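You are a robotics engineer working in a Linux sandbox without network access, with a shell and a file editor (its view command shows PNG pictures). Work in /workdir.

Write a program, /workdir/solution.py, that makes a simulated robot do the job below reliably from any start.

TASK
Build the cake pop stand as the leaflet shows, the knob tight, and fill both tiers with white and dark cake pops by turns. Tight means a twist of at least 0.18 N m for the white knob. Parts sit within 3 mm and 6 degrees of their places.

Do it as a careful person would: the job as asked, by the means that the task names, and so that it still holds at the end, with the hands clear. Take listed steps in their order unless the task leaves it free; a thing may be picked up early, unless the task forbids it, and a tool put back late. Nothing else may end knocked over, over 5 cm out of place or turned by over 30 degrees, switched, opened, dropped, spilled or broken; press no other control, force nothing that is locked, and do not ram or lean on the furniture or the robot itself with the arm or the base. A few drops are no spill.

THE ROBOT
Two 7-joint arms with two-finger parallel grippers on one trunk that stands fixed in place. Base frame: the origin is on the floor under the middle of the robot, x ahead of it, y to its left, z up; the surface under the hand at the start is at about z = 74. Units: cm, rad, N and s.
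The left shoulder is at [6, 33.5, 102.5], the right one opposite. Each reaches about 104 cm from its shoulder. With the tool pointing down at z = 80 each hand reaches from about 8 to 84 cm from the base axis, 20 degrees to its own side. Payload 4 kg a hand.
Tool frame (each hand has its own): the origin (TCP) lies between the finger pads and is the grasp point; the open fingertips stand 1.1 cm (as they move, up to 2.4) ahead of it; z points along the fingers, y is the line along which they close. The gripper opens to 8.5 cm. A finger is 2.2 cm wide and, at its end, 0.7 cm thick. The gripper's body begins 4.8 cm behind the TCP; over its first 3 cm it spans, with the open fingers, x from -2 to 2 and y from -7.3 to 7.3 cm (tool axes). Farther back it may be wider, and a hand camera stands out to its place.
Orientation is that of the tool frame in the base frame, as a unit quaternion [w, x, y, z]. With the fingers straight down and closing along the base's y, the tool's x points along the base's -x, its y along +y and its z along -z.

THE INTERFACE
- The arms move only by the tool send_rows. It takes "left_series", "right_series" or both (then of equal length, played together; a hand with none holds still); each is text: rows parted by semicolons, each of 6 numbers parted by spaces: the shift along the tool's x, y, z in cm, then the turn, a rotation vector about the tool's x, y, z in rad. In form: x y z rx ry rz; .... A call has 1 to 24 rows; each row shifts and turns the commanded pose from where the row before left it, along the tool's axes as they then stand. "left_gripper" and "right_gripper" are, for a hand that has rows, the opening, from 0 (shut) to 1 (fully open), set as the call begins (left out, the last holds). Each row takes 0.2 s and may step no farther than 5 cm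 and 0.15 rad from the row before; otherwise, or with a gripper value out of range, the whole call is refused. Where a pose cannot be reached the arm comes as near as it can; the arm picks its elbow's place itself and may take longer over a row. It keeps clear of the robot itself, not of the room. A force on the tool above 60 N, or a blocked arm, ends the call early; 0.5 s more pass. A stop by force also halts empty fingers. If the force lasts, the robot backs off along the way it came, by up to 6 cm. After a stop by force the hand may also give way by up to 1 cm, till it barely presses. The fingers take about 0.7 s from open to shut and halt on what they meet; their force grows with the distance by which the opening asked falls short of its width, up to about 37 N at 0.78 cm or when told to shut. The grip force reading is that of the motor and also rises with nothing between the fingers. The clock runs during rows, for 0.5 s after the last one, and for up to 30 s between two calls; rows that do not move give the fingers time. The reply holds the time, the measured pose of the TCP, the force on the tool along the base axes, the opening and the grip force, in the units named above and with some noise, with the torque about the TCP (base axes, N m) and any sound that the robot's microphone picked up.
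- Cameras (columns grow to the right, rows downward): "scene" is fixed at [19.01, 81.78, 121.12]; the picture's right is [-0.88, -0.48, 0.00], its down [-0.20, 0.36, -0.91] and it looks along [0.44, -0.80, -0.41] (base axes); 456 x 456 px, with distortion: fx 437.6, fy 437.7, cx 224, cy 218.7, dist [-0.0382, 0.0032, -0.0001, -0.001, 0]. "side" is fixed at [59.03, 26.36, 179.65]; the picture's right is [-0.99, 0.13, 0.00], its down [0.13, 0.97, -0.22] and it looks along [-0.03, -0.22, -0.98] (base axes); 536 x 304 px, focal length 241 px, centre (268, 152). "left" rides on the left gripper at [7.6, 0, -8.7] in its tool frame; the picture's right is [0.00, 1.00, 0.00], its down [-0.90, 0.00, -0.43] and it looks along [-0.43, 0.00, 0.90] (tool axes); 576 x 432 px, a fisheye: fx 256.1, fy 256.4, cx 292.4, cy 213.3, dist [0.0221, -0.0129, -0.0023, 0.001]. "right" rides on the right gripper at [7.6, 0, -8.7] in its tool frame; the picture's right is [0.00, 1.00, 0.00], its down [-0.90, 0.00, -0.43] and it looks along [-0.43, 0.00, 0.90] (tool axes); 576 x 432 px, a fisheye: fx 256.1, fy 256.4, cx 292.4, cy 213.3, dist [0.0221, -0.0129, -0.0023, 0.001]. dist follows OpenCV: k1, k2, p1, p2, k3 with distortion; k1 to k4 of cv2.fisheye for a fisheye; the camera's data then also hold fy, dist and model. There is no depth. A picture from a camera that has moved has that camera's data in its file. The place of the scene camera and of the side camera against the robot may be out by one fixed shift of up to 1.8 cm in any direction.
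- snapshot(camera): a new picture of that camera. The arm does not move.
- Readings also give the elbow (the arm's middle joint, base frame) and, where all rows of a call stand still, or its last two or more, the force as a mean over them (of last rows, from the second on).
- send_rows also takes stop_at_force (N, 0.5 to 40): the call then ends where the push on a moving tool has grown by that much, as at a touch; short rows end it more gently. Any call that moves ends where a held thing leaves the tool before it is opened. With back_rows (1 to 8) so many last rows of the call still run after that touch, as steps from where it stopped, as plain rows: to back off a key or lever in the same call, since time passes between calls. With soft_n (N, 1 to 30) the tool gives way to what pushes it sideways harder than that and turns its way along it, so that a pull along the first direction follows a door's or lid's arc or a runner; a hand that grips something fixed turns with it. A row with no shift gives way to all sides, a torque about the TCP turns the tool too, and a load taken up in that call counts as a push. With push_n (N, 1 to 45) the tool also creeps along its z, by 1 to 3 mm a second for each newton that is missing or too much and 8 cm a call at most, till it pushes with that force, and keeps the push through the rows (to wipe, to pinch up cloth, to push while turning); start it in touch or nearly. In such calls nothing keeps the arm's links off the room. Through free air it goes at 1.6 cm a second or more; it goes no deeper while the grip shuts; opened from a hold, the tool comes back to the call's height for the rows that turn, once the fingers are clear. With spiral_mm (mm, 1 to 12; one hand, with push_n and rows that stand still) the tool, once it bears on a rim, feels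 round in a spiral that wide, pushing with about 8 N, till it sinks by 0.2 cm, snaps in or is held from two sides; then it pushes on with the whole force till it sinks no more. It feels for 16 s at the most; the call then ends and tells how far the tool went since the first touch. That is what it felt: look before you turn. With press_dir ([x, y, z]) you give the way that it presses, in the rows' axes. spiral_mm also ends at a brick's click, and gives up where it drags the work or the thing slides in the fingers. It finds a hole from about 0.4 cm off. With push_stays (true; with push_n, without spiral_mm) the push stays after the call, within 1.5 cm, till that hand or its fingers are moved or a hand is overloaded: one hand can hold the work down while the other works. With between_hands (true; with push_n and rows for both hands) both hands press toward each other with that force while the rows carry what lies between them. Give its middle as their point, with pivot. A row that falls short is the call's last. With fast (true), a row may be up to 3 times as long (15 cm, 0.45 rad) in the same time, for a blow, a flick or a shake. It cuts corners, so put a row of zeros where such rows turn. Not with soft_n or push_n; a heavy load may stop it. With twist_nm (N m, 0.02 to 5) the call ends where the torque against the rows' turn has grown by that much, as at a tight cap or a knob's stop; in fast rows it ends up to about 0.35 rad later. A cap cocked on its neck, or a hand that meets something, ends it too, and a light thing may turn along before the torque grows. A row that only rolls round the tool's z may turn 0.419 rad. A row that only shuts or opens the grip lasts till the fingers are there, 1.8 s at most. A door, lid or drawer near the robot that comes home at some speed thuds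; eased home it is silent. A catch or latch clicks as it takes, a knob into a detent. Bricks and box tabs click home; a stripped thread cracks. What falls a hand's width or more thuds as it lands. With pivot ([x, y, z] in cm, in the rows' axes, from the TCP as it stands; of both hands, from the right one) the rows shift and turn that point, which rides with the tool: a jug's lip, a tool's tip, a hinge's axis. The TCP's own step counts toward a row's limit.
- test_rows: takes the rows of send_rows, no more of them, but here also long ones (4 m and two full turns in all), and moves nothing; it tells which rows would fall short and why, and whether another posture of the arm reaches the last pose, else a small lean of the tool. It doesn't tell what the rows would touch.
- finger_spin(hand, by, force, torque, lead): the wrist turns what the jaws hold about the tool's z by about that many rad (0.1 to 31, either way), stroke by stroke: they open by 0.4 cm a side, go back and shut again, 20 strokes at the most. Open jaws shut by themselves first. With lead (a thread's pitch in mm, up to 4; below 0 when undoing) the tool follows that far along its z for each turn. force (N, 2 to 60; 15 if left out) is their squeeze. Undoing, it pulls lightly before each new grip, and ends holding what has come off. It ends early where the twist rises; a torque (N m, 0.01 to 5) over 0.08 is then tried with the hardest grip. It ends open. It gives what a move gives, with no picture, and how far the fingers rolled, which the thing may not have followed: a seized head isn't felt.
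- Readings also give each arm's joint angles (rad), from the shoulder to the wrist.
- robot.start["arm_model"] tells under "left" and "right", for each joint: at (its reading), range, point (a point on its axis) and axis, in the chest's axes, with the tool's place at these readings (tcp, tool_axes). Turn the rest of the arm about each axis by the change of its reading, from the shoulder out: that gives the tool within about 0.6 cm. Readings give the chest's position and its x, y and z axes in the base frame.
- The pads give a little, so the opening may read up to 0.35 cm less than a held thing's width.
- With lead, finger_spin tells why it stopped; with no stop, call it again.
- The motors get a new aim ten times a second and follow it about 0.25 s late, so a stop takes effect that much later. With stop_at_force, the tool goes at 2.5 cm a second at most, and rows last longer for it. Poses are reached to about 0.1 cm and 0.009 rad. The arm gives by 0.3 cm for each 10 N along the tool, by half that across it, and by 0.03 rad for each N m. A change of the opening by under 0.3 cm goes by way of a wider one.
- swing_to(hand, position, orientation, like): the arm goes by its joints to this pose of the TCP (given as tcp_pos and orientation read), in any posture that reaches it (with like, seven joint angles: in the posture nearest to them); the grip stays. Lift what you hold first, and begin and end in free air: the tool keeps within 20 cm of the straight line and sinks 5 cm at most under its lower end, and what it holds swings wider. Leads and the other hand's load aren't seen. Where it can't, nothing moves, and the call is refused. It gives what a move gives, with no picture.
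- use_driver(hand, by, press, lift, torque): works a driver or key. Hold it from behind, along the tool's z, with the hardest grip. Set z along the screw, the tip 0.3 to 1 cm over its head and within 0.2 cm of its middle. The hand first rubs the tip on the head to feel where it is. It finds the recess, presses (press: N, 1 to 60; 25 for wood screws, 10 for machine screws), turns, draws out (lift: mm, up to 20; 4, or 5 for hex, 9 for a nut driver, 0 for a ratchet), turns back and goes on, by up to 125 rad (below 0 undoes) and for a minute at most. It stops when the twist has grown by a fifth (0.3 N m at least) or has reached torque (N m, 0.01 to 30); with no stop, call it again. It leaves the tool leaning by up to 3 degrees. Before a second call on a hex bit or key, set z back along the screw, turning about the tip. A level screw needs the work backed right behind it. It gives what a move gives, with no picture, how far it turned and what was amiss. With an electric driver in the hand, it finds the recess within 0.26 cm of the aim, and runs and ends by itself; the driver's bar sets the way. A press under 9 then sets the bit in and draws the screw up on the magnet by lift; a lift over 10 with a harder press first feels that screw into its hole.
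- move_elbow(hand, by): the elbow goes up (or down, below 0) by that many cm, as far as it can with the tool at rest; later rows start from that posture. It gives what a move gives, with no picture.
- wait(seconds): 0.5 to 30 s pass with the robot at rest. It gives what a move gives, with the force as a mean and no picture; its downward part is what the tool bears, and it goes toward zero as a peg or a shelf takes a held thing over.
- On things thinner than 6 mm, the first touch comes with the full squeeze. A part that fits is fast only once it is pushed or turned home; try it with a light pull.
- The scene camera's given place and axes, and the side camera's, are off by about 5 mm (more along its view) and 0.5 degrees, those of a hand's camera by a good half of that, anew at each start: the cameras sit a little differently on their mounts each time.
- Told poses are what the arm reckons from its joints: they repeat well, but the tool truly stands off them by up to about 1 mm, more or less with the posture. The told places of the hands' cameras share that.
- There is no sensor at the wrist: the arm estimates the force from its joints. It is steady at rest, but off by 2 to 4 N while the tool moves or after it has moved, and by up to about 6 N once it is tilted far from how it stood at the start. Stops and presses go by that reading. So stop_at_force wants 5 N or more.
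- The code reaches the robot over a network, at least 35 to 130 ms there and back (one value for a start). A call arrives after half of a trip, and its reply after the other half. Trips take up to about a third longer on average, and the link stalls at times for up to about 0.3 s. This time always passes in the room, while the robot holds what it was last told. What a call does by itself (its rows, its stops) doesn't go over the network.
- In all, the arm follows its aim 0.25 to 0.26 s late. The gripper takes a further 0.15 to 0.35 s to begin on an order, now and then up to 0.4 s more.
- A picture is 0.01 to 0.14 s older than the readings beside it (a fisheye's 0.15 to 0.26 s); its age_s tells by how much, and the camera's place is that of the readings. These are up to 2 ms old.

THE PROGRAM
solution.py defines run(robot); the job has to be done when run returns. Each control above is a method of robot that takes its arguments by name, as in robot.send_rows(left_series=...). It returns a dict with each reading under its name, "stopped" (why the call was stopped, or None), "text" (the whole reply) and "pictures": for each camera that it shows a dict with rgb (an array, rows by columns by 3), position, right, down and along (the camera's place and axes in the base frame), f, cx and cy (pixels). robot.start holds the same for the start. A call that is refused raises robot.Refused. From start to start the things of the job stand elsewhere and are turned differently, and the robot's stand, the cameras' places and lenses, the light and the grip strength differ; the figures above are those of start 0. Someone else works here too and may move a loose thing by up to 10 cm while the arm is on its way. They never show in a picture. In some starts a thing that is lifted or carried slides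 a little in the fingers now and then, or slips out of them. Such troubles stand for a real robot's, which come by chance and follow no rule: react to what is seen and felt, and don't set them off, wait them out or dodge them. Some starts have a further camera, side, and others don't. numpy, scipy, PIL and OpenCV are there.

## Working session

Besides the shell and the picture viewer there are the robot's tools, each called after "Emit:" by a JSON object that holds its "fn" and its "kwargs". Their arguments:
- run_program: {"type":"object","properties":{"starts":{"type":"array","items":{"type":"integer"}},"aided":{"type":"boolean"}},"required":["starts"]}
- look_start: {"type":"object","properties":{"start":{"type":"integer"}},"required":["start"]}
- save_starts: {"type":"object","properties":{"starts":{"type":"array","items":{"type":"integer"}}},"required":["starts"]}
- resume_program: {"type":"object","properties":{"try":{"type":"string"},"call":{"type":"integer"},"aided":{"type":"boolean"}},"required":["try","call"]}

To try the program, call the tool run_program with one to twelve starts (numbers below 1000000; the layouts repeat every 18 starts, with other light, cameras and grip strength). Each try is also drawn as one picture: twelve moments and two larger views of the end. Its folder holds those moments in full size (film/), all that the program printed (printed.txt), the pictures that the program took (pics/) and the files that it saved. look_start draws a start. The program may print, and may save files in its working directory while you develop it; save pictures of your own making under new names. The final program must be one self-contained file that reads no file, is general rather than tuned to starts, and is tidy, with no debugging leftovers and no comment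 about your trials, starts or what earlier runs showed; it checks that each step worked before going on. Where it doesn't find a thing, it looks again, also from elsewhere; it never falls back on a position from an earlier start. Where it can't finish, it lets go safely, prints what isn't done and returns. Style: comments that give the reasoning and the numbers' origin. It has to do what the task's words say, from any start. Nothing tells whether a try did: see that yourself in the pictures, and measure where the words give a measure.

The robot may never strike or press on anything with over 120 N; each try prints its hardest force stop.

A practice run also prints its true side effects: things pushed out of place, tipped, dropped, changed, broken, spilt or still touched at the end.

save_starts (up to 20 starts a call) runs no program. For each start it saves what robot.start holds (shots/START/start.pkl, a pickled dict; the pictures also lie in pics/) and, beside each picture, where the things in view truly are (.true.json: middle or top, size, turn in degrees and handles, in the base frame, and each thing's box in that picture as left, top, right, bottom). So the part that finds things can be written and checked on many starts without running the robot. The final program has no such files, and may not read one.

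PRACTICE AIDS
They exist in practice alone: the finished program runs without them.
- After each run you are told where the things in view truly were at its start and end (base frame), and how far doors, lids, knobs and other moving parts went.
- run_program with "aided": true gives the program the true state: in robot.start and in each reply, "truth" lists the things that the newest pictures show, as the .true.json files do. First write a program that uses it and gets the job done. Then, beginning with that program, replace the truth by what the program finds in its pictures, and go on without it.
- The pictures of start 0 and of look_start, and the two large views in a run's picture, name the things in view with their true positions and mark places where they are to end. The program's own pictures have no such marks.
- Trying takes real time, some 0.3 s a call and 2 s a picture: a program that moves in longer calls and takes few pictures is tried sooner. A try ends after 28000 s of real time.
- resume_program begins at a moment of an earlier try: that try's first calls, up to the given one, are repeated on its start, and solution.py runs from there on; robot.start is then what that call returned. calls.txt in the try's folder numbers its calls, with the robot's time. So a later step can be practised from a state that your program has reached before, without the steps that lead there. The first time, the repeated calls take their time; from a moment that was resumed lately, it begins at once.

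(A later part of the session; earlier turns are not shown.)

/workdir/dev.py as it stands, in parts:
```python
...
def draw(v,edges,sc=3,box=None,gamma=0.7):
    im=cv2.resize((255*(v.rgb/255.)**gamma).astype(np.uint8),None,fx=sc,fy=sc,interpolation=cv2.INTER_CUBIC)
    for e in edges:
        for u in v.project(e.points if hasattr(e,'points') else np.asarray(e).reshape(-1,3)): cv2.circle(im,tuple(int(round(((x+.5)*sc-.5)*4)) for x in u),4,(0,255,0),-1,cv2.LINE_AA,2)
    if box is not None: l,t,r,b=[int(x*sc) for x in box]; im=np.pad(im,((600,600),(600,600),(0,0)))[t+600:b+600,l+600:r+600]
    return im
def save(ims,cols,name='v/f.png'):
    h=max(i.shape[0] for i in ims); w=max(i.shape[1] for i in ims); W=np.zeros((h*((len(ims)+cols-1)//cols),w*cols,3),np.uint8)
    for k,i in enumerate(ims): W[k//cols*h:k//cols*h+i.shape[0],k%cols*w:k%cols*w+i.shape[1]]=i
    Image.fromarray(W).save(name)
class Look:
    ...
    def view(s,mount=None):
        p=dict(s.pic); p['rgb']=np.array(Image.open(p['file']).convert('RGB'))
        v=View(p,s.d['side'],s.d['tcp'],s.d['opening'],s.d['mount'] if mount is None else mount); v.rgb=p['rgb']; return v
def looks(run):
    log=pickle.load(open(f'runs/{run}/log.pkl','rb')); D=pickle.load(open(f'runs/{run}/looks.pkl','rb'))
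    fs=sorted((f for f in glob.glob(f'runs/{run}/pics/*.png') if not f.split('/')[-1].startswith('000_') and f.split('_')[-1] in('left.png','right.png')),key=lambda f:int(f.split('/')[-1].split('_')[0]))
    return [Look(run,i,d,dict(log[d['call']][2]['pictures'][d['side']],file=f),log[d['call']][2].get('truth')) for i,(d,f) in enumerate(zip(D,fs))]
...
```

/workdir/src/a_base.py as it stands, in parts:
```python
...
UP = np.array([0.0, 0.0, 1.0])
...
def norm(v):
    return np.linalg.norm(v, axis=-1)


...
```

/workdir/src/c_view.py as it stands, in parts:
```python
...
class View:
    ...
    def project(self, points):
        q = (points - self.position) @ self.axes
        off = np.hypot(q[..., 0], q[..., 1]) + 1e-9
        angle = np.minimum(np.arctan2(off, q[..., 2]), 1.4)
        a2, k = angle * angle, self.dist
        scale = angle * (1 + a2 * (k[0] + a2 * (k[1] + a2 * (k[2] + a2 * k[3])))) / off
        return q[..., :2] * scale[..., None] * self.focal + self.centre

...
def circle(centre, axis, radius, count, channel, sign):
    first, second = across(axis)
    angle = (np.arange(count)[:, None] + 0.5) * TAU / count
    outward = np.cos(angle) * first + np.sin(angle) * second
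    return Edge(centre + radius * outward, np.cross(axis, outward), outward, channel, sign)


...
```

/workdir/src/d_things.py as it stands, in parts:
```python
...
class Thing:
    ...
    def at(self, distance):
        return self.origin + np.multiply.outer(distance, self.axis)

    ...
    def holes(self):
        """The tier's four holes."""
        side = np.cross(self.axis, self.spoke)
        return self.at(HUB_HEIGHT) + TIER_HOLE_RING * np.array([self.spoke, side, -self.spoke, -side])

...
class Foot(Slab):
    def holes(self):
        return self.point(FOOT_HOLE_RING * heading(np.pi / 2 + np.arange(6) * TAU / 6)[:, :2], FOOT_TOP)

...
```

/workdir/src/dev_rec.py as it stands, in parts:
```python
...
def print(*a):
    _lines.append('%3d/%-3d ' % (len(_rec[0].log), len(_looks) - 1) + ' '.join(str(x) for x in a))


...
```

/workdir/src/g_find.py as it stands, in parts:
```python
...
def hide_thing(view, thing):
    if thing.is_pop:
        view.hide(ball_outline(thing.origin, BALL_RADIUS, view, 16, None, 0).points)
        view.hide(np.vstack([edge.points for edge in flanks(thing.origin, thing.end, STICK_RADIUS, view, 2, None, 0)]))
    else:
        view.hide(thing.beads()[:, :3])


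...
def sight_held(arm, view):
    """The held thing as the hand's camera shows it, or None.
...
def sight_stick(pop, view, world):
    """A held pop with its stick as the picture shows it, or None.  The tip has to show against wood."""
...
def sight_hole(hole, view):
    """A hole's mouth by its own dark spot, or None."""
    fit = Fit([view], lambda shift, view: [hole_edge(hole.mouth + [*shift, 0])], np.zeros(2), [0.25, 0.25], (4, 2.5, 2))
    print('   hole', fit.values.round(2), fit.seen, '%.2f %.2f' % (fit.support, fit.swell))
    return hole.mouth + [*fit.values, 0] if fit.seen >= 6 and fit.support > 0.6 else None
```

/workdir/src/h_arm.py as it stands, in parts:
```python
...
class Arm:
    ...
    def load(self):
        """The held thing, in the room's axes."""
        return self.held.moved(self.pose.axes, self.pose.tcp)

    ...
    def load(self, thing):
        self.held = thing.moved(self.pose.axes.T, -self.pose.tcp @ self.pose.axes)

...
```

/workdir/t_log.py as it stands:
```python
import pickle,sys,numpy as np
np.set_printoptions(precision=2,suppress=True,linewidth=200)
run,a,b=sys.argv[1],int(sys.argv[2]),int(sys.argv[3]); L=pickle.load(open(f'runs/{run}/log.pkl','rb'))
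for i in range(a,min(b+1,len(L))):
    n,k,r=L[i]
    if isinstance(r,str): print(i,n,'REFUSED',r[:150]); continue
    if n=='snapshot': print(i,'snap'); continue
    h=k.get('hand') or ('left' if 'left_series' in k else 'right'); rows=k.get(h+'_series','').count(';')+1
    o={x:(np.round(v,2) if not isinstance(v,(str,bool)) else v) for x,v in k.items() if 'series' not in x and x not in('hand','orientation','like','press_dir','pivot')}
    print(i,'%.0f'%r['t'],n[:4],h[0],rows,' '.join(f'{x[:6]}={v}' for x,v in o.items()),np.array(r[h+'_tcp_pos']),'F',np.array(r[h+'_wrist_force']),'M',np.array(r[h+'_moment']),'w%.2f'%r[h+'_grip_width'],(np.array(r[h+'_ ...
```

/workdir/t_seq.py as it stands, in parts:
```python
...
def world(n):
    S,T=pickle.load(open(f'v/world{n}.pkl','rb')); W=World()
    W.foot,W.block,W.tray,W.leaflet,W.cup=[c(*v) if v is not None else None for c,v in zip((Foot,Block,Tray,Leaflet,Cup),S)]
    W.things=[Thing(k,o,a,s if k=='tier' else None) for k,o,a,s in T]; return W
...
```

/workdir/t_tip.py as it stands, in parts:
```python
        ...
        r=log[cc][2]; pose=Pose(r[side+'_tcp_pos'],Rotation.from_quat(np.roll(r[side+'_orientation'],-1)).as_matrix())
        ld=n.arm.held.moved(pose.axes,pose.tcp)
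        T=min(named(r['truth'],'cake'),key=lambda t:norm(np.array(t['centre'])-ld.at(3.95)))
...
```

```bash
cd /workdir && cat > t_mouth.py <<'E'
"""Crops of sight_mouth looks with the fitted tip (green) and the hole (red)."""
from dev import *
import dev,builtins; P=builtins.print
dev.__dict__['print']=lambda *a:None
ims=[]; C={}
for a in sys.argv[1:]:
    run,i=a.split(':'); run=glob.glob('runs/*_start'+run if '_' not in run else 'runs/'+run)[-1][5:]; i=int(i)
    if run not in C: C[run]=looks(run)
    l=C[run][i]; v=l.view(); ld=sight_held(l.arm,v) or l.arm.load; p=sight_stick(ld,v,l.world); q=p or ld
    h=min(l.world.holes(),key=lambda h:norm(h.mouth-q.end)); hide_thing(v,q); m=sight_hole(h,v); m=h.mouth if m is None else m
    u=v.project(q.at(8.2)); sc=6; r=32
    im=draw(v,[q.at(np.array([5,6,7,8,9.45]))],sc)
    for x in v.project(circle(m-0.09*UP,UP,.33,8,0,0).points): cv2.circle(im,tuple(int((y+.5)*sc) for y in x),1,(255,0,0),-1)
    im=np.pad(im,((600,600),(600,600),(0,0)))[int((u[1]-r)*sc)+600:,int((u[0]-r)*sc)+600:][:2*r*sc,:2*r*sc].copy()
    cv2.putText(im,a+('' if p else ' none'),(4,16),0,.55,(0,255,255),1); ims.append(im)
save(ims,4)
E
python3 t_mouth.py 63:113 63:115 63:190 63:193 64:92 64:95 64:211 64:232 66:75 66:90 72:54 72:57
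```

```text
(no output)
```

View /workdir/v/f.png

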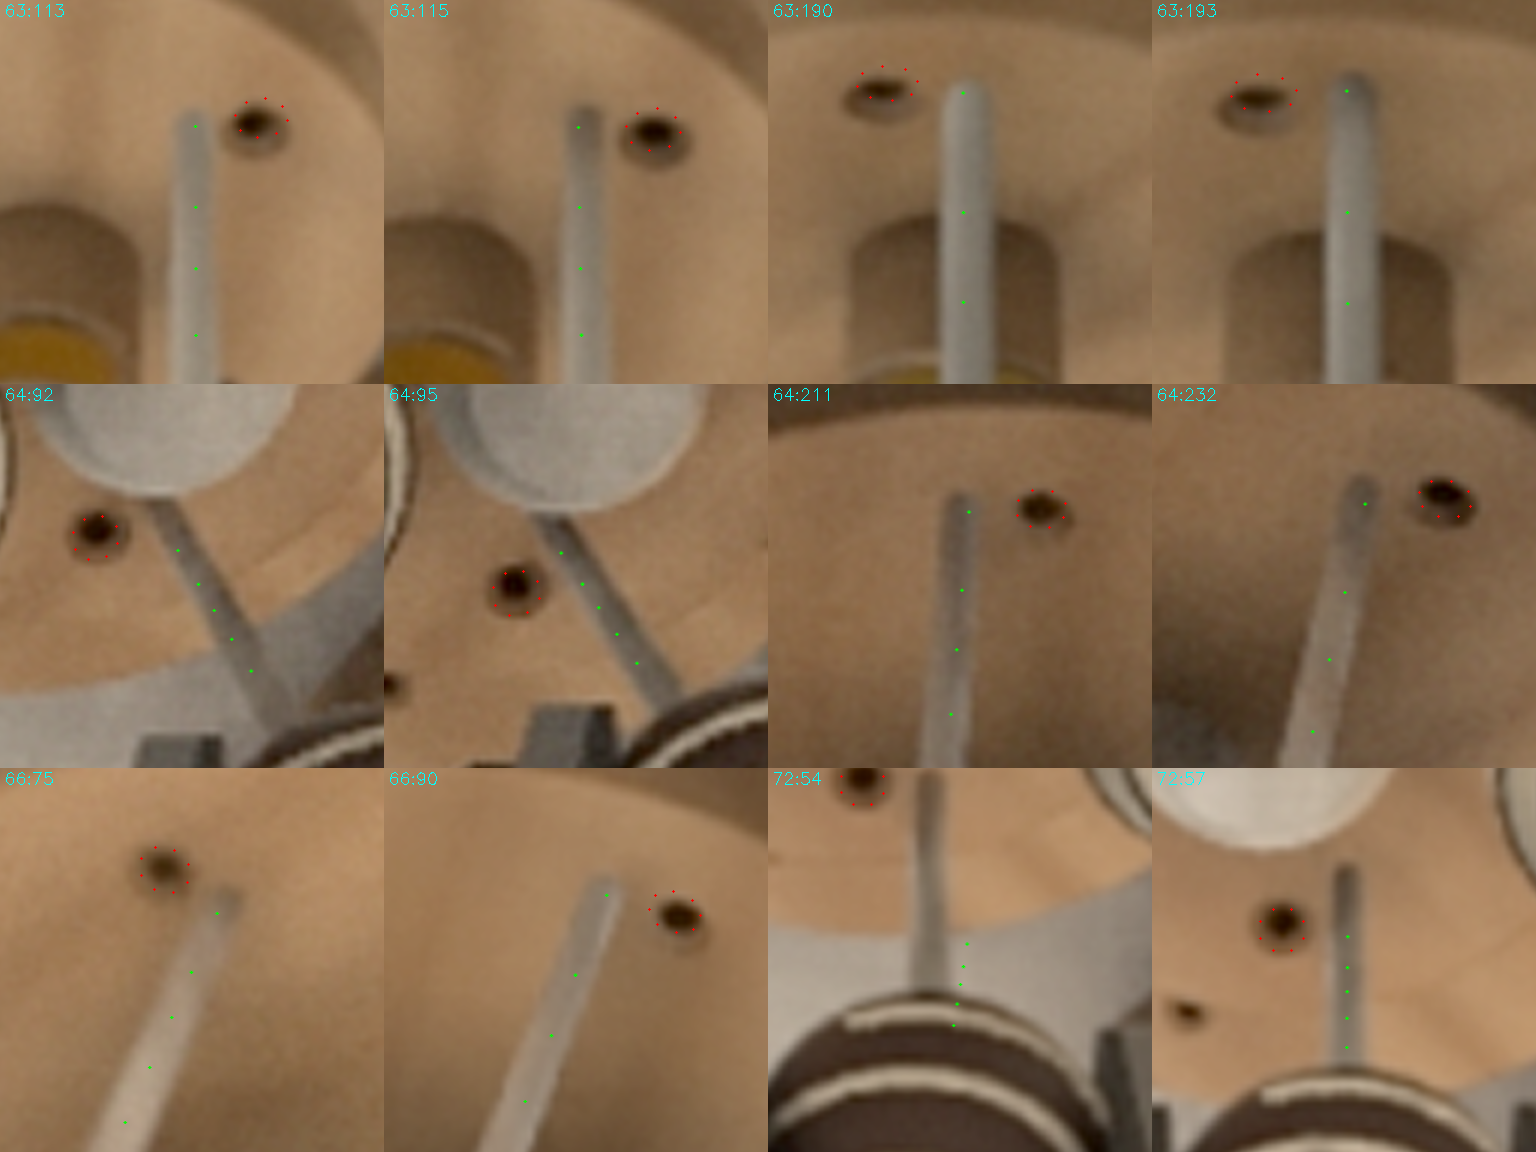

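```bash
cd /workdir && export OMP_NUM_THREADS=1; sed -i 's/    ld=n.arm.held.moved/    if not n.arm.held: n=l\n        ld=n.arm.held.moved/' t_tip.py; python3 t_tip.py 017_start64 124 125 126 145; python3 t_tip.py 017_start72 81 82 103 104; python3 t_tip.py 017_start74 111 132; grep -n "^.\{4\}12[45] " runs/017_start64/dev.txt | cut -c1-120; python3 t_log.py 017_start64 498 512 j | cut -c1-200
```

```text
64 124 508 est tip-hole [-0.11  0.3   0.57] true mid-hole [0.23 0.55 1.2 ] tilt 1 esttilt 0.2 cam [0.31 0.4 ] 
64 124 509 est tip-hole [-0.17  0.27 -0.59] true mid-hole [0.23 0.55 0.  ] tilt 1 esttilt 0.2 cam [0.32 0.42] 1.41
64 125 514 est tip-hole [-0.17  0.34  0.27] true mid-hole [0.23 0.75 1.  ] tilt 2 esttilt 0.1 cam [0.29 0.4 ] 
64 125 515 est tip-hole [-0.16  0.39 -0.75] true mid-hole [0.23 0.75 0.  ] tilt 1 esttilt 0.1 cam [0.31 0.42] 1.25
64 126 521 est tip-hole [-0.15  0.46  0.53] true mid-hole [0.23 0.85 1.3 ] tilt 2 esttilt 0.3 cam [0.28 0.39] 
64 126 522 est tip-hole [-0.1   0.43 -0.76] true mid-hole [0.23 0.75 0.  ] tilt 1 esttilt 0.5 cam [0.3  0.41] 1.24
64 145 571 est tip-hole [-0.25  0.21  0.55] true mid-hole [0.33 0.35 1.3 ] tilt 1 esttilt 0.3 cam [0.38 0.2 ] 
64 145 572 est tip-hole [-0.05  0.25 -0.72] true mid-hole [0.43 0.35 0.  ] tilt 1 esttilt 0.0 cam [0.41 0.21] 1.28
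72 81 369 est tip-hole [-0.09  0.01  0.47] true mid-hole [0.07 0.37 0.7 ] tilt 1 esttilt 0.2 cam [0.31 0.4 ] 
72 81 370 est tip-hole [-0.08 -0.03 -0.27] true mid-hole [0.07 0.27 0.  ] tilt 1 esttilt 0.2 cam [0.32 0.41] 1.73
72 82 375 est tip-hole [ 0.03 -0.1   0.11] true mid-hole [0.17 0.37 0.5 ] tilt 2 esttilt 0.3 cam [0.3  0.39] 
72 82 376 est tip-hole [ 0.08 -0.1  -0.43] true mid-hole [0.27 0.37 0.  ] tilt 1 esttilt 0.3 cam [0.31 0.4 ] 1.57
72 103 432 est tip-hole [-0.08 -0.07  0.45] true mid-hole [-0.8   0.03  0.9 ] tilt 3 esttilt 0.1 cam [-0.47 -0.07] 
72 103 433 est tip-hole [-0.06 -0.06 -0.46] true mid-hole [-0.8   0.03  0.  ] tilt 2 esttilt 0.1 cam [-0.49 -0.07] 1.54
72 104 438 est tip-hole [-0.03 -0.13  0.33] true mid-hole [-0.8  -0.07  0.8 ] tilt 3 esttilt 0.3 cam [-0.48 -0.07] 
72 104 439 est tip-hole [-0.06 -0.18 -0.46] true mid-hole [-0.8  -0.07  0.  ] tilt 3 esttilt 0.2 cam [-0.5  -0.08] 1.54
74 111 468 est tip-hole [0.02 0.19 0.4 ] true mid-hole [0.12 0.35 0.7 ] tilt 1 esttilt 0.2 cam [0.33 0.39] 
74 111 469 est tip-hole [ 0.07  0.23 -0.34] true mid-hole [0.12 0.45 0.  ] tilt 0 esttilt 0.1 cam [0.35 0.4 ] 1.66
74 132 529 est tip-hole [ 0.02 -0.01  0.49] true mid-hole [-0.41 -0.06  1.  ] tilt 1 esttilt 0.2 cam [-0.49 -0.06] 
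74 132 530 est tip-hole [ 0.   -0.03 -0.47] true mid-hole [-0.51 -0.16  0.  ] tilt 1 esttilt 0.1 cam [-0.51 -0.06] 1.53
172:508/124    held white [ 0.02  0.01 -0.    0.  ] [0.06 0.08 0.   0.06] 26 0.49 -0.70
173:508/124    slid? [ 0.59 -0.03  0.    0.  ] [0.07 0.08 0.   0.06] 27 0.76 0.11
174:508/124    stick 1.60 [0. 0.] [0.01 0.01] 20 0.90 0.37 turned 2.3
175:508/124    hole [0.07 0.1 ] 10 0.90 -0.22
176:510/124    sink 1.41 True [ 0.2 -0.2  1.2]
177:514/125    held white [-0.02 -0.01 -0.    0.  ] [0.07 0.07 0.   0.06] 27 0.51 0.57
178:514/125    slid? [ 0.17 -0.04 -0.    0.  ] [0.08 0.08 0.   0.06] 26 0.59 -1.11
179:514/125    stick 1.56 [0.01 0.  ] [0.01 0.01] 20 0.80 0.32 turned 1.6
180:514/125    hole [0.03 0.11] 10 0.80 -0.13
181:516/125    sink 1.25 True [-0.8  0.   0.8]
182:517/125    sink 1.22 True [ 0.5 -1.4  0.6]
498 snap
499 1104 send l 3  [62.27 -7.09 86.52] F [ 1.4 -2.1  0.5] M [ 0.13  0.12 -0.07] w4.91 [ 0.86  1.16  1.17  1.04 -1.44  1.52 -0.43] 
500 1106 send l 4 stop_a=9.0 [62.22 -7.89 85.05] F [-0.2 -0.2 -1. ] M [-0.1   0.09 -0.06] w4.91 [ 0.86  1.19  1.15  1.02 -1.44  1.51 -0.44] 
501 1107 send l 2 left_g=0.0 [62.16 -7.81 85.21] F [-0.7 -0.5  1.2] M [-0.15 -0.07 -0.1 ] w2.97 [ 0.86  1.18  1.15  1.02 -1.44  1.51 -0.44] 
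502 1109 send l 9  [62.2  -7.8  89.94] F [ 0.  -1.6 -1.6] M [-0.07 -0.01 -0.2 ] w2.97 [ 0.85  1.13  1.18  0.96 -1.41  1.57 -0.5 ] 
503 1115 send l 24  [67.56 24.47 89.23] F [-1.3 -1.2  0. ] M [ 0.02 -0.21 -0.12] w2.97 [ 0.26  1.04  0.89  0.99 -1.11  1.65 -0.04] 
504 1116 send l 2  [67.56 24.47 89.19] F [-0.8 -0.8  0.1] M [-0.03 -0.18 -0.1 ] w2.97 [ 0.26  1.04  0.89  0.99 -1.11  1.65 -0.04] 
505 snap
506 1118 send l 5  [67.17 25.49 88.17] F [-0.2 -1.4 -0.2] M [ 0.07 -0.08  0.02] w2.97 [ 0.24  1.03  0.87  1.06 -1.13  1.61  0.03] 
507 snap
508 1119 send l 4  [67.34 24.85 88.62] F [ 0.1  0.3 -1.2] M [-0.24  0.15 -0.14] w2.97 [ 0.27  1.01  0.87  1.1  -1.14  1.57  0.06] 
509 1122 send l 18 stop_a=9.0 [67.31 24.83 87.46] F [ 0.2 -0.2  1.2] M [-0.08  0.07  0.02] w2.97 [ 0.27  1.02  0.86  1.12 -1.14  1.55  0.07] stopped in row 10 (left hand): the force on the tool change
510 1123 send l 5  [67.35 24.8  88.86] F [-1.  -0.7 -1.7] M [-0.17 -0.2  -0.06] w2.97 [ 0.26  1.    0.86  1.1  -1.12  1.57  0.05] 
511 1125 send l 4  [66.56 25.39 88.74] F [ 0.1 -1.  -1.7] M [-0.18 -0.02  0.  ] w2.97 [ 0.27  0.99  0.87  1.13 -1.11  1.56  0.07] 
512 1128 send l 12 stop_a=7 [66.65 25.31 87.46] F [-1.2  1.1  5.8] M [-0.07 -0.05  0.08] w2.97 [ 0.27  1.    0.85  1.16 -1.12  1.52  0.1 ] 
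```

```bash
cd /workdir && export OMP_NUM_THREADS=1; sed -i 's/r=32$/r=int(os.environ.get("R",32)); sc=192\/\/r/; s/^from dev import \*/from dev import *\nimport os/' t_mouth.py; R=64 python3 t_mouth.py 63:69 63:91 63:134 63:158 64:167 66:139 69:71 70:123 74:43 70:104 64:124 72:81
```

```text
(no output)
```

View /workdir/v/f.png

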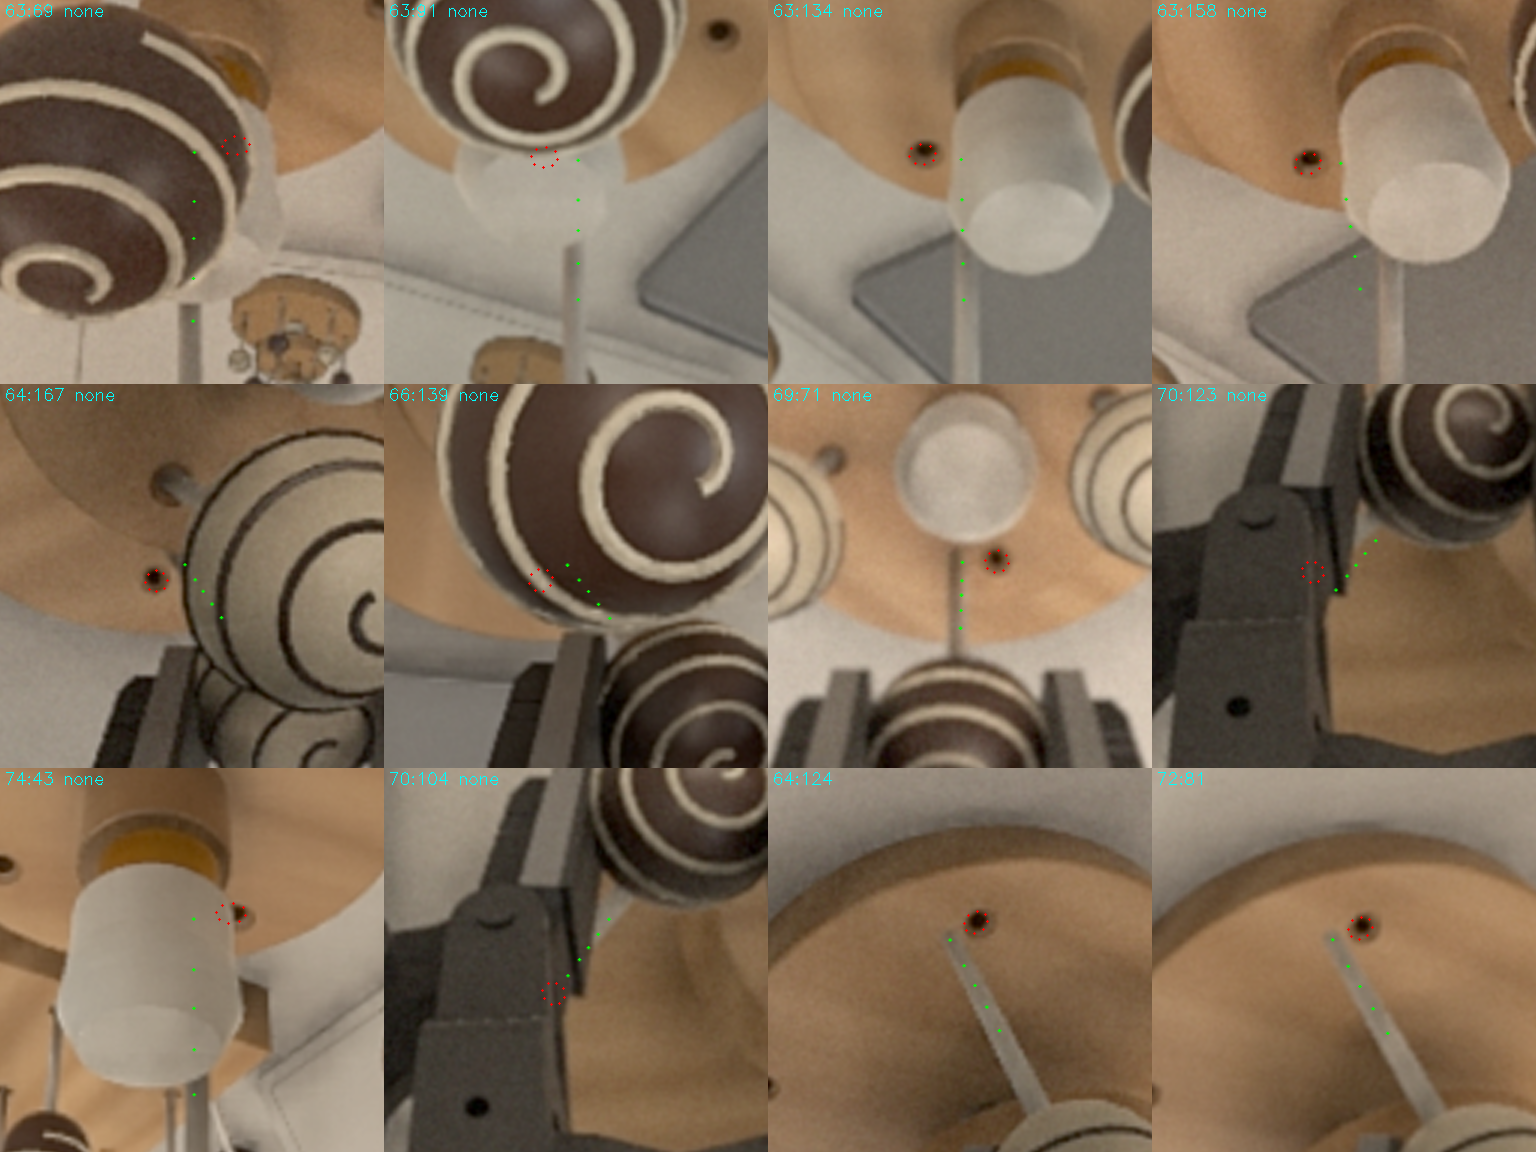

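```bash
cd /workdir && export OMP_NUM_THREADS=1; python3 t_log.py 017_start69 34 40 j | cut -c1-230 | sed 's/F \[.*w/w/'; python3 t_log.py 017_start70 36 38 j | cut -c1-230| sed 's/F \[.*w/w/';  python3 - <<'E'
import pickle
L=pickle.load(open('/workdir/runs/017_start69/log.pkl','rb')); print(L[37][2]['text'][-400:]); print(L[37][1])
L=pickle.load(open('/workdir/runs/017_start72/log.pkl','rb')); print(L[618][2]['text'][-300:])
E
grep -n "^6[01][0-9]\|^59" runs/017_start72/dev.txt | cut -c1-130; python3 t_log.py 017_start72 608 624 j | cut -c1-230 | sed 's/F \[.*w/w/'; python3 t_log.py 017_start72 643 648 j | cut -c1-230 | sed 's/F \[.*w/w/'; head -60 runs/017_start68/dev.txt | grep -v "^.\{8\}   " | cut -c1-120
```

```text
34 61 send r 2 right_=0.35 [ 48.9  -24.98  97.05] w3.01 [ 0.16  0.14 -0.12  2.08  0.28  0.51 -0.49] 
35 snap
36 77 send r 14  [ 39.99 -51.06 104.97] w3.01 [-0.32  0.19  0.21  1.64 -0.04  1.31  0.54] 
37 79 send l 18  [ 51.63  29.14 104.94] w2.94 [ 0.07  0.76  0.    0.83 -0.03  2.05 -0.06] 
38 82 send l 12  [ 39.87  50.99 105.03] w2.94 [-0.44  0.19  0.06  1.63 -0.01  1.32  0.5 ] 
39 84 send l 2 left_g=1.0 [ 39.87  50.99 105.03] w8.53 [-0.44  0.19  0.06  1.63 -0.01  1.32  0.5 ] 
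40 86 send l 9  [ 42.07  37.96 100.  ] w8.53 [-0.2   0.19 -0.06  1.81  0.01  1.15  0.13] 
36 76 send r 14  [ 39.93 -51.   104.9 ] w3.01 [-0.28  0.19  0.26  1.64 -0.05  1.32  0.55] 
37 79 send l 20  [ 52.67  24.46 105.04] w2.95 [ 0.1   0.79 -0.11  0.77 -0.01  2.05 -0.2 ] 
38 82 send l 13  [ 39.98  51.   105.  ] w2.95 [-0.52  0.2  -0.03  1.62  0.01  1.32  0.49] 
 0.003]
right_wrist_force: [0.0, -0.7, 0.3]
right_moment: [0.13, 0.07, 0.1]
right_grip_width: 3.01
right_grasp_force: 0.0
right_joint angles: [-0.318, 0.188, 0.215, 1.641, -0.044, 1.314, 0.539]
right_elbow: [13.41, -35.99, 143.8]
left joints allow a turn about the tool's z of: [3.142, -2.967]
chest position: [0.0, -0.02, 102.5]
chest axes: [[1.0, -0.0001, 0.0], [0.0001, 1.0, 0.0], [0.0, 0.0, 1.0]]
{'left_series': '1.62900 3.06203 0.00981 0.00027 -0.07222 0.00054;1.62710 3.06113 -0.10865 0.00023 -0.07222 0.00054;1.61666 3.06021 -0.22654 0.00019 -0.07222 0.00054;1.59774 3.05928 -0.34326 0.00015 -0.07222 0.00054;1.57046 3.05835 -0.45818 0.00011 -0.07222 0.00054;1.53495 3.05745 -0.57072 0.00007 -0.07222 0.00054;1.49142 3.05658 -0.68028 0.00003 -0.07222 0.00054;0.48004 1.01858 -0.26210 0.00000 -0.02407 0.00018;0.00000 0.00000 0.00000 0.00000 0.00000 0.00000;1.72838 0.00008 2.99340 0.00000 0.00000 0.00000;1.72838 0.00008 2.99340 0.00000 0.00000 0.00000;1.72838 0.00008 2.99340 0.00000 0.00000 0.00000;1.72838 0.00008 2.99340 0.00000 0.00000 0.00000;1.72838 0.00008 2.99340 0.00000 0.00000 0.00000;1.72838 0.00008 2.99340 0.00000 0.00000 0.00000;0.57613 0.00003 0.99780 0.00000 0.00000 0.00000;0.00000 0.00000 0.00000 0.00000 0.00000 0.00000;0.00000 0.00000 0.00000 0.00000 0.00000 0.00000'}
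nd out of reach, approached as far as the arm can: row 3 (row 3: joint 7 at its end (1 is at the shoulder); short by 0.7 cm and 0.0 rad)
right joints allow a turn about the tool's z of: [0.0, -6.109]
chest position: [-0.0, -0.0, 102.48]
chest axes: [[1.0, 0.0, 0.0], [0.0, 1.0, 0.0], [0.0, 0.0, 1.0]]
252:590/145    resight white [-0.06 -0.01  0.  ] 48 0.69
253:590/145    lying stick 0.73 was 0.76 turned 2.4 [-0.01 -0.01  0.04]
254:593/145    opening 3.12
255:598/146    held white [-0.09 -0.03 -0.    0.  ] [0.04 0.09 0.   0.06] 28 0.76 1.01
256:598/146    stick 1.71 [ 0.02 -0.01] [0.   0.01] 20 1.00 0.49 turned 5.1
257:598/146    slab [-0.02  0.09  0.  ] 54 0.96
258:600/147    held white [-0.03  0.   -0.    0.  ] [0.04 0.09 0.   0.06] 28 0.80 1.10
259:600/147    stick 1.90 [-0.  0.] [0.   0.01] 20 1.00 0.39 turned 0.2
260:600/147    hole [-0.04  0.01] 12 1.00 -0.49
261:602/147    sink -0.02 True [-1.3  0.5  2.1]
262:605/148    resight white [ 0.35 -0.29  0.  ] 48 0.89
263:605/148 dark [ 49.8 -28.4  75.6] -> [52.2  1.5 84.2] right pitch 42 yaw 0 style 2 cost 7.1
264:609/149    resight dark [-0.08  0.09  0.  ] 48 0.92
265:609/149    lying stick 0.80 was 0.87 turned 0.0 [ 0.  0. -0.]
266:612/150    resight dark [0.02 0.01 0.  ] 48 0.88
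267:612/150    lying stick 0.77 was 0.84 turned 0.0 [ 0.  0. -0.]
268:615/150    opening 3.12
269:619/150 Trouble: the right arm fell short.
608 snap
609 1328 send r 4  [ 48.85 -31.87  80.28] w3.87 [-1.07  1.1  -1.04  1.94  0.37  0.55  1.35] 
610 1330 send r 8 stop_a=9.0 [ 49.23 -29.94  77.95] w3.87 [-1.01  1.13 -0.98  1.96  0.39  0.45  1.32] 
611 snap
612 1331 send r 3  [ 49.33 -30.03  77.96] w3.87 [-1.01  1.13 -0.99  1.96  0.39  0.47  1.33] 
613 1333 send r 4 stop_a=9.0 [ 49.57 -29.05  76.77] w3.87 [-0.98  1.14 -0.96  1.97  0.41  0.41  1.31] 
614 1334 send r 2 right_=0.0 [ 49.57 -29.06  76.78] w3.12 [-0.98  1.14 -0.96  1.97  0.41  0.41  1.31] 
615 1336 send r 6  [ 49.61 -29.07  79.33] w3.12 [-1.    1.09 -1.    1.97  0.38  0.45  1.3 ] 
616 1342 send r 24  [ 49.71 -15.7   95.52] w3.12 [-0.07  0.25 -0.39  2.06 -0.19  0.38 -0.82] 
617 1350 send r 24  [49.85  1.08 95.4 ] w3.12 [ 1.61  1.64  2.28  1.76 -1.47  1.57 -3.06] 
618 1352 send r 8  [49.69  0.88 93.15] w3.12 [ 1.58  1.74  2.33  1.8  -1.54  1.64 -3.06] 
619 1354 send r 24  [ 49.57  -0.07 106.32] w3.12 [ 1.41  1.54  2.62  1.59 -1.51  1.93 -3.06] 
620 1354 send r 12  [ 49.58  -0.08 106.35] w3.12 [ 1.41  1.54  2.62  1.59 -1.51  1.93 -3.06] 
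621 1355 send r 24  [ 49.55  -0.14 106.33] w3.12 [ 1.38  1.56  2.66  1.6  -1.54  1.97 -3.06] 
622 1356 send r 8  [ 49.54  -0.14 106.33] w3.12 [ 1.38  1.56  2.66  1.6  -1.53  1.97 -3.06] 
623 1357 send r 24  [ 49.52  -0.26 106.23] w3.12 [ 1.38  1.56  2.66  1.6  -1.53  1.97 -3.05] 
624 1358 send r 6  [ 49.52  -0.26 106.24] w3.12 [ 1.38  1.56  2.66  1.6  -1.53  1.97 -3.05] 
643 1377 send r 24  [ 52.31  -2.43 105.78] w3.12 [ 1.36  1.51  2.55  1.6  -1.52  1.88 -3.05] 
644 1378 send r 8  [ 52.31  -2.42 105.81] w3.12 [ 1.36  1.51  2.55  1.6  -1.52  1.88 -3.05] 
645 1379 send r 1 stop_a=20 [ 52.34  -2.45 104.97] w3.12 [ 1.38  1.51  2.52  1.62 -1.5   1.85 -3.05] 
646 1390 swin r 1 positi=[ 40. -51. 105.] [ 39.99 -51.01 105.  ] w3.12 [-0.31  0.19  0.22  1.63 -0.04  1.32  0.53] 
 36/13  column [54.4 25.4 78.4] -> [54.5  5.8 80.8] left pitch 30 yaw 0 style 0 cost 1.2
 38/13  Trouble: the left arm fell short.
 66/25  column [54.4 25.4 78.4] -> [54.5  5.9 80.8] left pitch 30 yaw 0 style 0 cost 1.4
 90/30  tier [65.7 36.3 78.8] -> [54.6  5.9 85.2] left pitch 0 yaw 0 style 1 cost 1.0
111/35  collar [62.4 25.2 75.6] -> [54.7  6.  86.4] left pitch 0 yaw 0 style 1 cost 2.6
131/40  knob [68.3 25.8 77.4] -> [54.9  6.1 89.4] left pitch 0 yaw 0 style 0 cost 0.8
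142/42  Trouble: the right hand has no room to hold the foot.
169/54  Trouble: the right hand has no room to hold the foot.
196/66  Trouble: the right hand has no room to hold the foot.
231/80  knob [42.  48.1 77. ] -> [54.8  6.2 89.4] left pitch 0 yaw 0 style 0 cost 1.3
```

```bash
cd /workdir && export OMP_NUM_THREADS=1; tail -3 runs/017_start64/dev.txt | cut -c1-200; sed -n 1,99p src/c_view.py; grep -n "^1[012][0-9]" runs/017_start70/dev.txt | cut -c1-130 | head -30; python3 t_log.py 017_start70 116 121 | cut -c1-250
```

```text
1017/289    hidden []
1017/289    survey [61.19 19.91  0.01] 49 ['column', 'tier', 'collar', 'knob'] whi:f whi:t whi:t whi:f whi:f dar:f dar:t dar:t dar:f dar:f
1018/289 The stand is built and filled.


# ------------------------------------------------------------------ pictures

LIGHT, WARM, YELLOW, SOLID = range(4)
ANY = (LIGHT, WARM)     # for an edge whose background isn't known


def disc_kernel(size):
    return cv2.getStructuringElement(cv2.MORPH_ELLIPSE, (size, size))


class View:
    """A hand camera's picture, in channels that don't depend on exposure or colour cast.

    LIGHT is 1 on the table.  WARM, log(red / blue), ignores shade: 0 on the table and on
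    white parts, 0.2 on white chocolate, 0.65 on wood.  YELLOW is high on brass alone.
    SOLID is LIGHT without thin bright lines, such as the icing on a dark pop.
    """

    def __init__(self, picture, side, tcp, opening, mount):
        self.side, self.tcp, self.opening = side, np.array(tcp, float), opening
        told = np.array([picture['right'], picture['down'], picture['along']], float).T
        self.tool = turn(turn_vector(told @ CAMERA_AXES.T))
        self.focal = np.array([picture['f'], picture.get('fy', picture['f'])])
        self.centre = np.array([picture['cx'], picture['cy']])
        self.dist = np.array(picture['dist'], float)
        rgb = cv2.GaussianBlur(np.asarray(picture['rgb'], np.float32), (0, 0), 0.7)
        self.size, self.ball_maps = rgb.shape[:2], None
        self.set_mount(mount)
        rgb = (rgb + 2) / (self.table_colour(rgb) + 2)
        red, green, blue = np.moveaxis(np.log(cv2.GaussianBlur(rgb, (0, 0), 0.6)), -1, 0)
        self.channels = [np.float32(c) for c in (rgb.mean(-1), red - blue, 2 * green - red - blue)]
        self.channels.append(cv2.morphologyEx(self.channels[LIGHT], cv2.MORPH_OPEN, disc_kernel(9)))

    def set_mount(self, mount):
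        """mount: the camera's shift and turn, in tool axes, from its nominal place."""
        self.position = self.tcp + self.tool @ (CAMERA_PLACE + mount[:3])
        self.axes = self.tool @ turn(mount[3:]) @ CAMERA_AXES
        # The lens's image circle ends about 1.1 rad off its axis.
        self.inside = np.zeros(self.size, np.uint8)
        cv2.circle(self.inside, tuple(int(c) for c in self.centre), int(1.07 * self.focal[0]), 1, -1)
        self.inside[:2] = self.inside[-2:] = 0
        self.free = self.inside.copy()
        for box in finger_boxes(self.opening):
            self.hide(self.from_tool(box_edges(box, 1.0)))

    def table_colour(self, rgb):
        """The table is the least warm of the bright surfaces."""
        pixels = rgb[self.free > 0][::7]
        pixels = pixels[pixels.sum(1) >= np.percentile(pixels.sum(1), 65)]
        warmth = np.log((pixels[:, 0] + 2) / (pixels[:, 2] + 2))
        return np.median(pixels[warmth < np.percentile(warmth, 25) + 0.06], axis=0)

    def hide(self, points):
        """Takes the hull of these points, and 3 px round it, out of the usable picture."""
        hull = cv2.convexHull(np.int32(self.project(points).round()))
        cv2.fillConvexPoly(self.free, hull, 0)
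        cv2.polylines(self.free, [hull], True, 0, 6)

    def from_tool(self, points):
        return self.tcp + points @ self.tool.T

    def project(self, points):
        q = (points - self.position) @ self.axes
        off = np.hypot(q[..., 0], q[..., 1]) + 1e-9
        angle = np.minimum(np.arctan2(off, q[..., 2]), 1.4)
        a2, k = angle * angle, self.dist
        scale = angle * (1 + a2 * (k[0] + a2 * (k[1] + a2 * (k[2] + a2 * k[3])))) / off
        return q[..., :2] * scale[..., None] * self.focal + self.centre

    def lookup(self, image, pixels, how=cv2.INTER_LINEAR):
        # cv2.remap takes maps of under 32767 rows and columns.
        flat = np.float32(pixels).reshape(-1, 2)
        padded = np.pad(flat, ((0, -len(flat) % 256 or 256), (0, 0))).reshape(-1, 256, 2)
        values = cv2.remap(image, padded, None, how, borderMode=cv2.BORDER_REPLICATE)
        return values.ravel()[:len(flat)].reshape(pixels.shape[:-1])

    def read(self, channel, points):
        """The channel where these points of the room appear; NaN where they can't be seen."""
        pixels = self.project(points)
        seen = self.lookup(self.free, pixels, cv2.INTER_NEAREST)
        return np.where(seen, self.lookup(self.channels[channel], pixels), np.nan)

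    def sees(self, points):
        return self.lookup(self.free, self.project(points), cv2.INTER_NEAREST) > 0


class Edge:
    """Points of an outline, with the way along it and the way out of the thing.

    sign tells whether the channel is higher inside (1), lower (-1) or either (0).
    """

    def __init__(self, points, along, outward, channel, sign):
        self.points, self.along, self.outward = np.broadcast_arrays(points, along, outward)
        self.channel, self.sign = channel, sign
        self.shown = np.ones(len(self.points), bool)

24:101/33     held tier [-0.01  0.01  0.    0.  ] [0.04 0.02 0.   0.01] 69 0.84 -0.13
25:101/33     slab [-0.06 -0.06  0.  ] 62 1.00
26:103/34     held tier [-0.01  0.01  0.   -0.  ] [0.04 0.02 0.   0.01] 69 0.84 -0.13
27:103/34     slab [ 0.05 -0.01 -0.  ] 62 1.00
28:105/34     entry 1.06 False [ 0.4 -1.4 -1.1]
29:106/34     sink 5.36 True [ 0.8 -1.9 -0.5]
30:107/34     spiral 7.15 None [-2.4 -6.2  8.2]
31:108/34     sink -0.47 False [ 1.2 -5.5  0.7]
32:111/35     resight tier [ 0.09  0.09 -0.01] 74 0.55
33:111/35  collar [41.  31.4 75.2] -> [56.7  5.9 86.4] left pitch 0 yaw 0 style 1 cost 3.9
34:114/36     resight collar [-0.02 -0.07  0.  ] 30 0.73
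35:117/37     resight collar [ 0.03 -0.02  0.  ] 30 0.90
36:120/37     opening 2.16
37:121/37  Trouble: the brass collar has left the left hand.
116 snap
117 246 send l 3  [41.   31.27 78.34] F [ 1.3 -2.2  0.2] M [0.32 0.1  0.13] w4.03  
118 247 send l 4 stop_a=9.0 [41.06 31.27 76.84] F [ 1.7 -1.4  0.6] M [0.14 0.18 0.08] w4.03  
119 248 send l 2 left_g=0.0 [41.03 31.26 76.84] F [ 0.4 -2.3  0. ] M [ 0.17 -0.04  0.05] w2.16  
120 250 send l 6  [41.08 31.31 79.28] F [-0.6 -1.7 -0.8] M [ 0.11 -0.11 -0.14] w0.00  
121 251 send l 22  [41.09 31.24 79.5 ] F [ 0.1 -2.6 -0.7] M [ 0.31 -0.04 -0.16] w0.00  stopped in row 2 (left hand): the held thing left the tool; the comman
```

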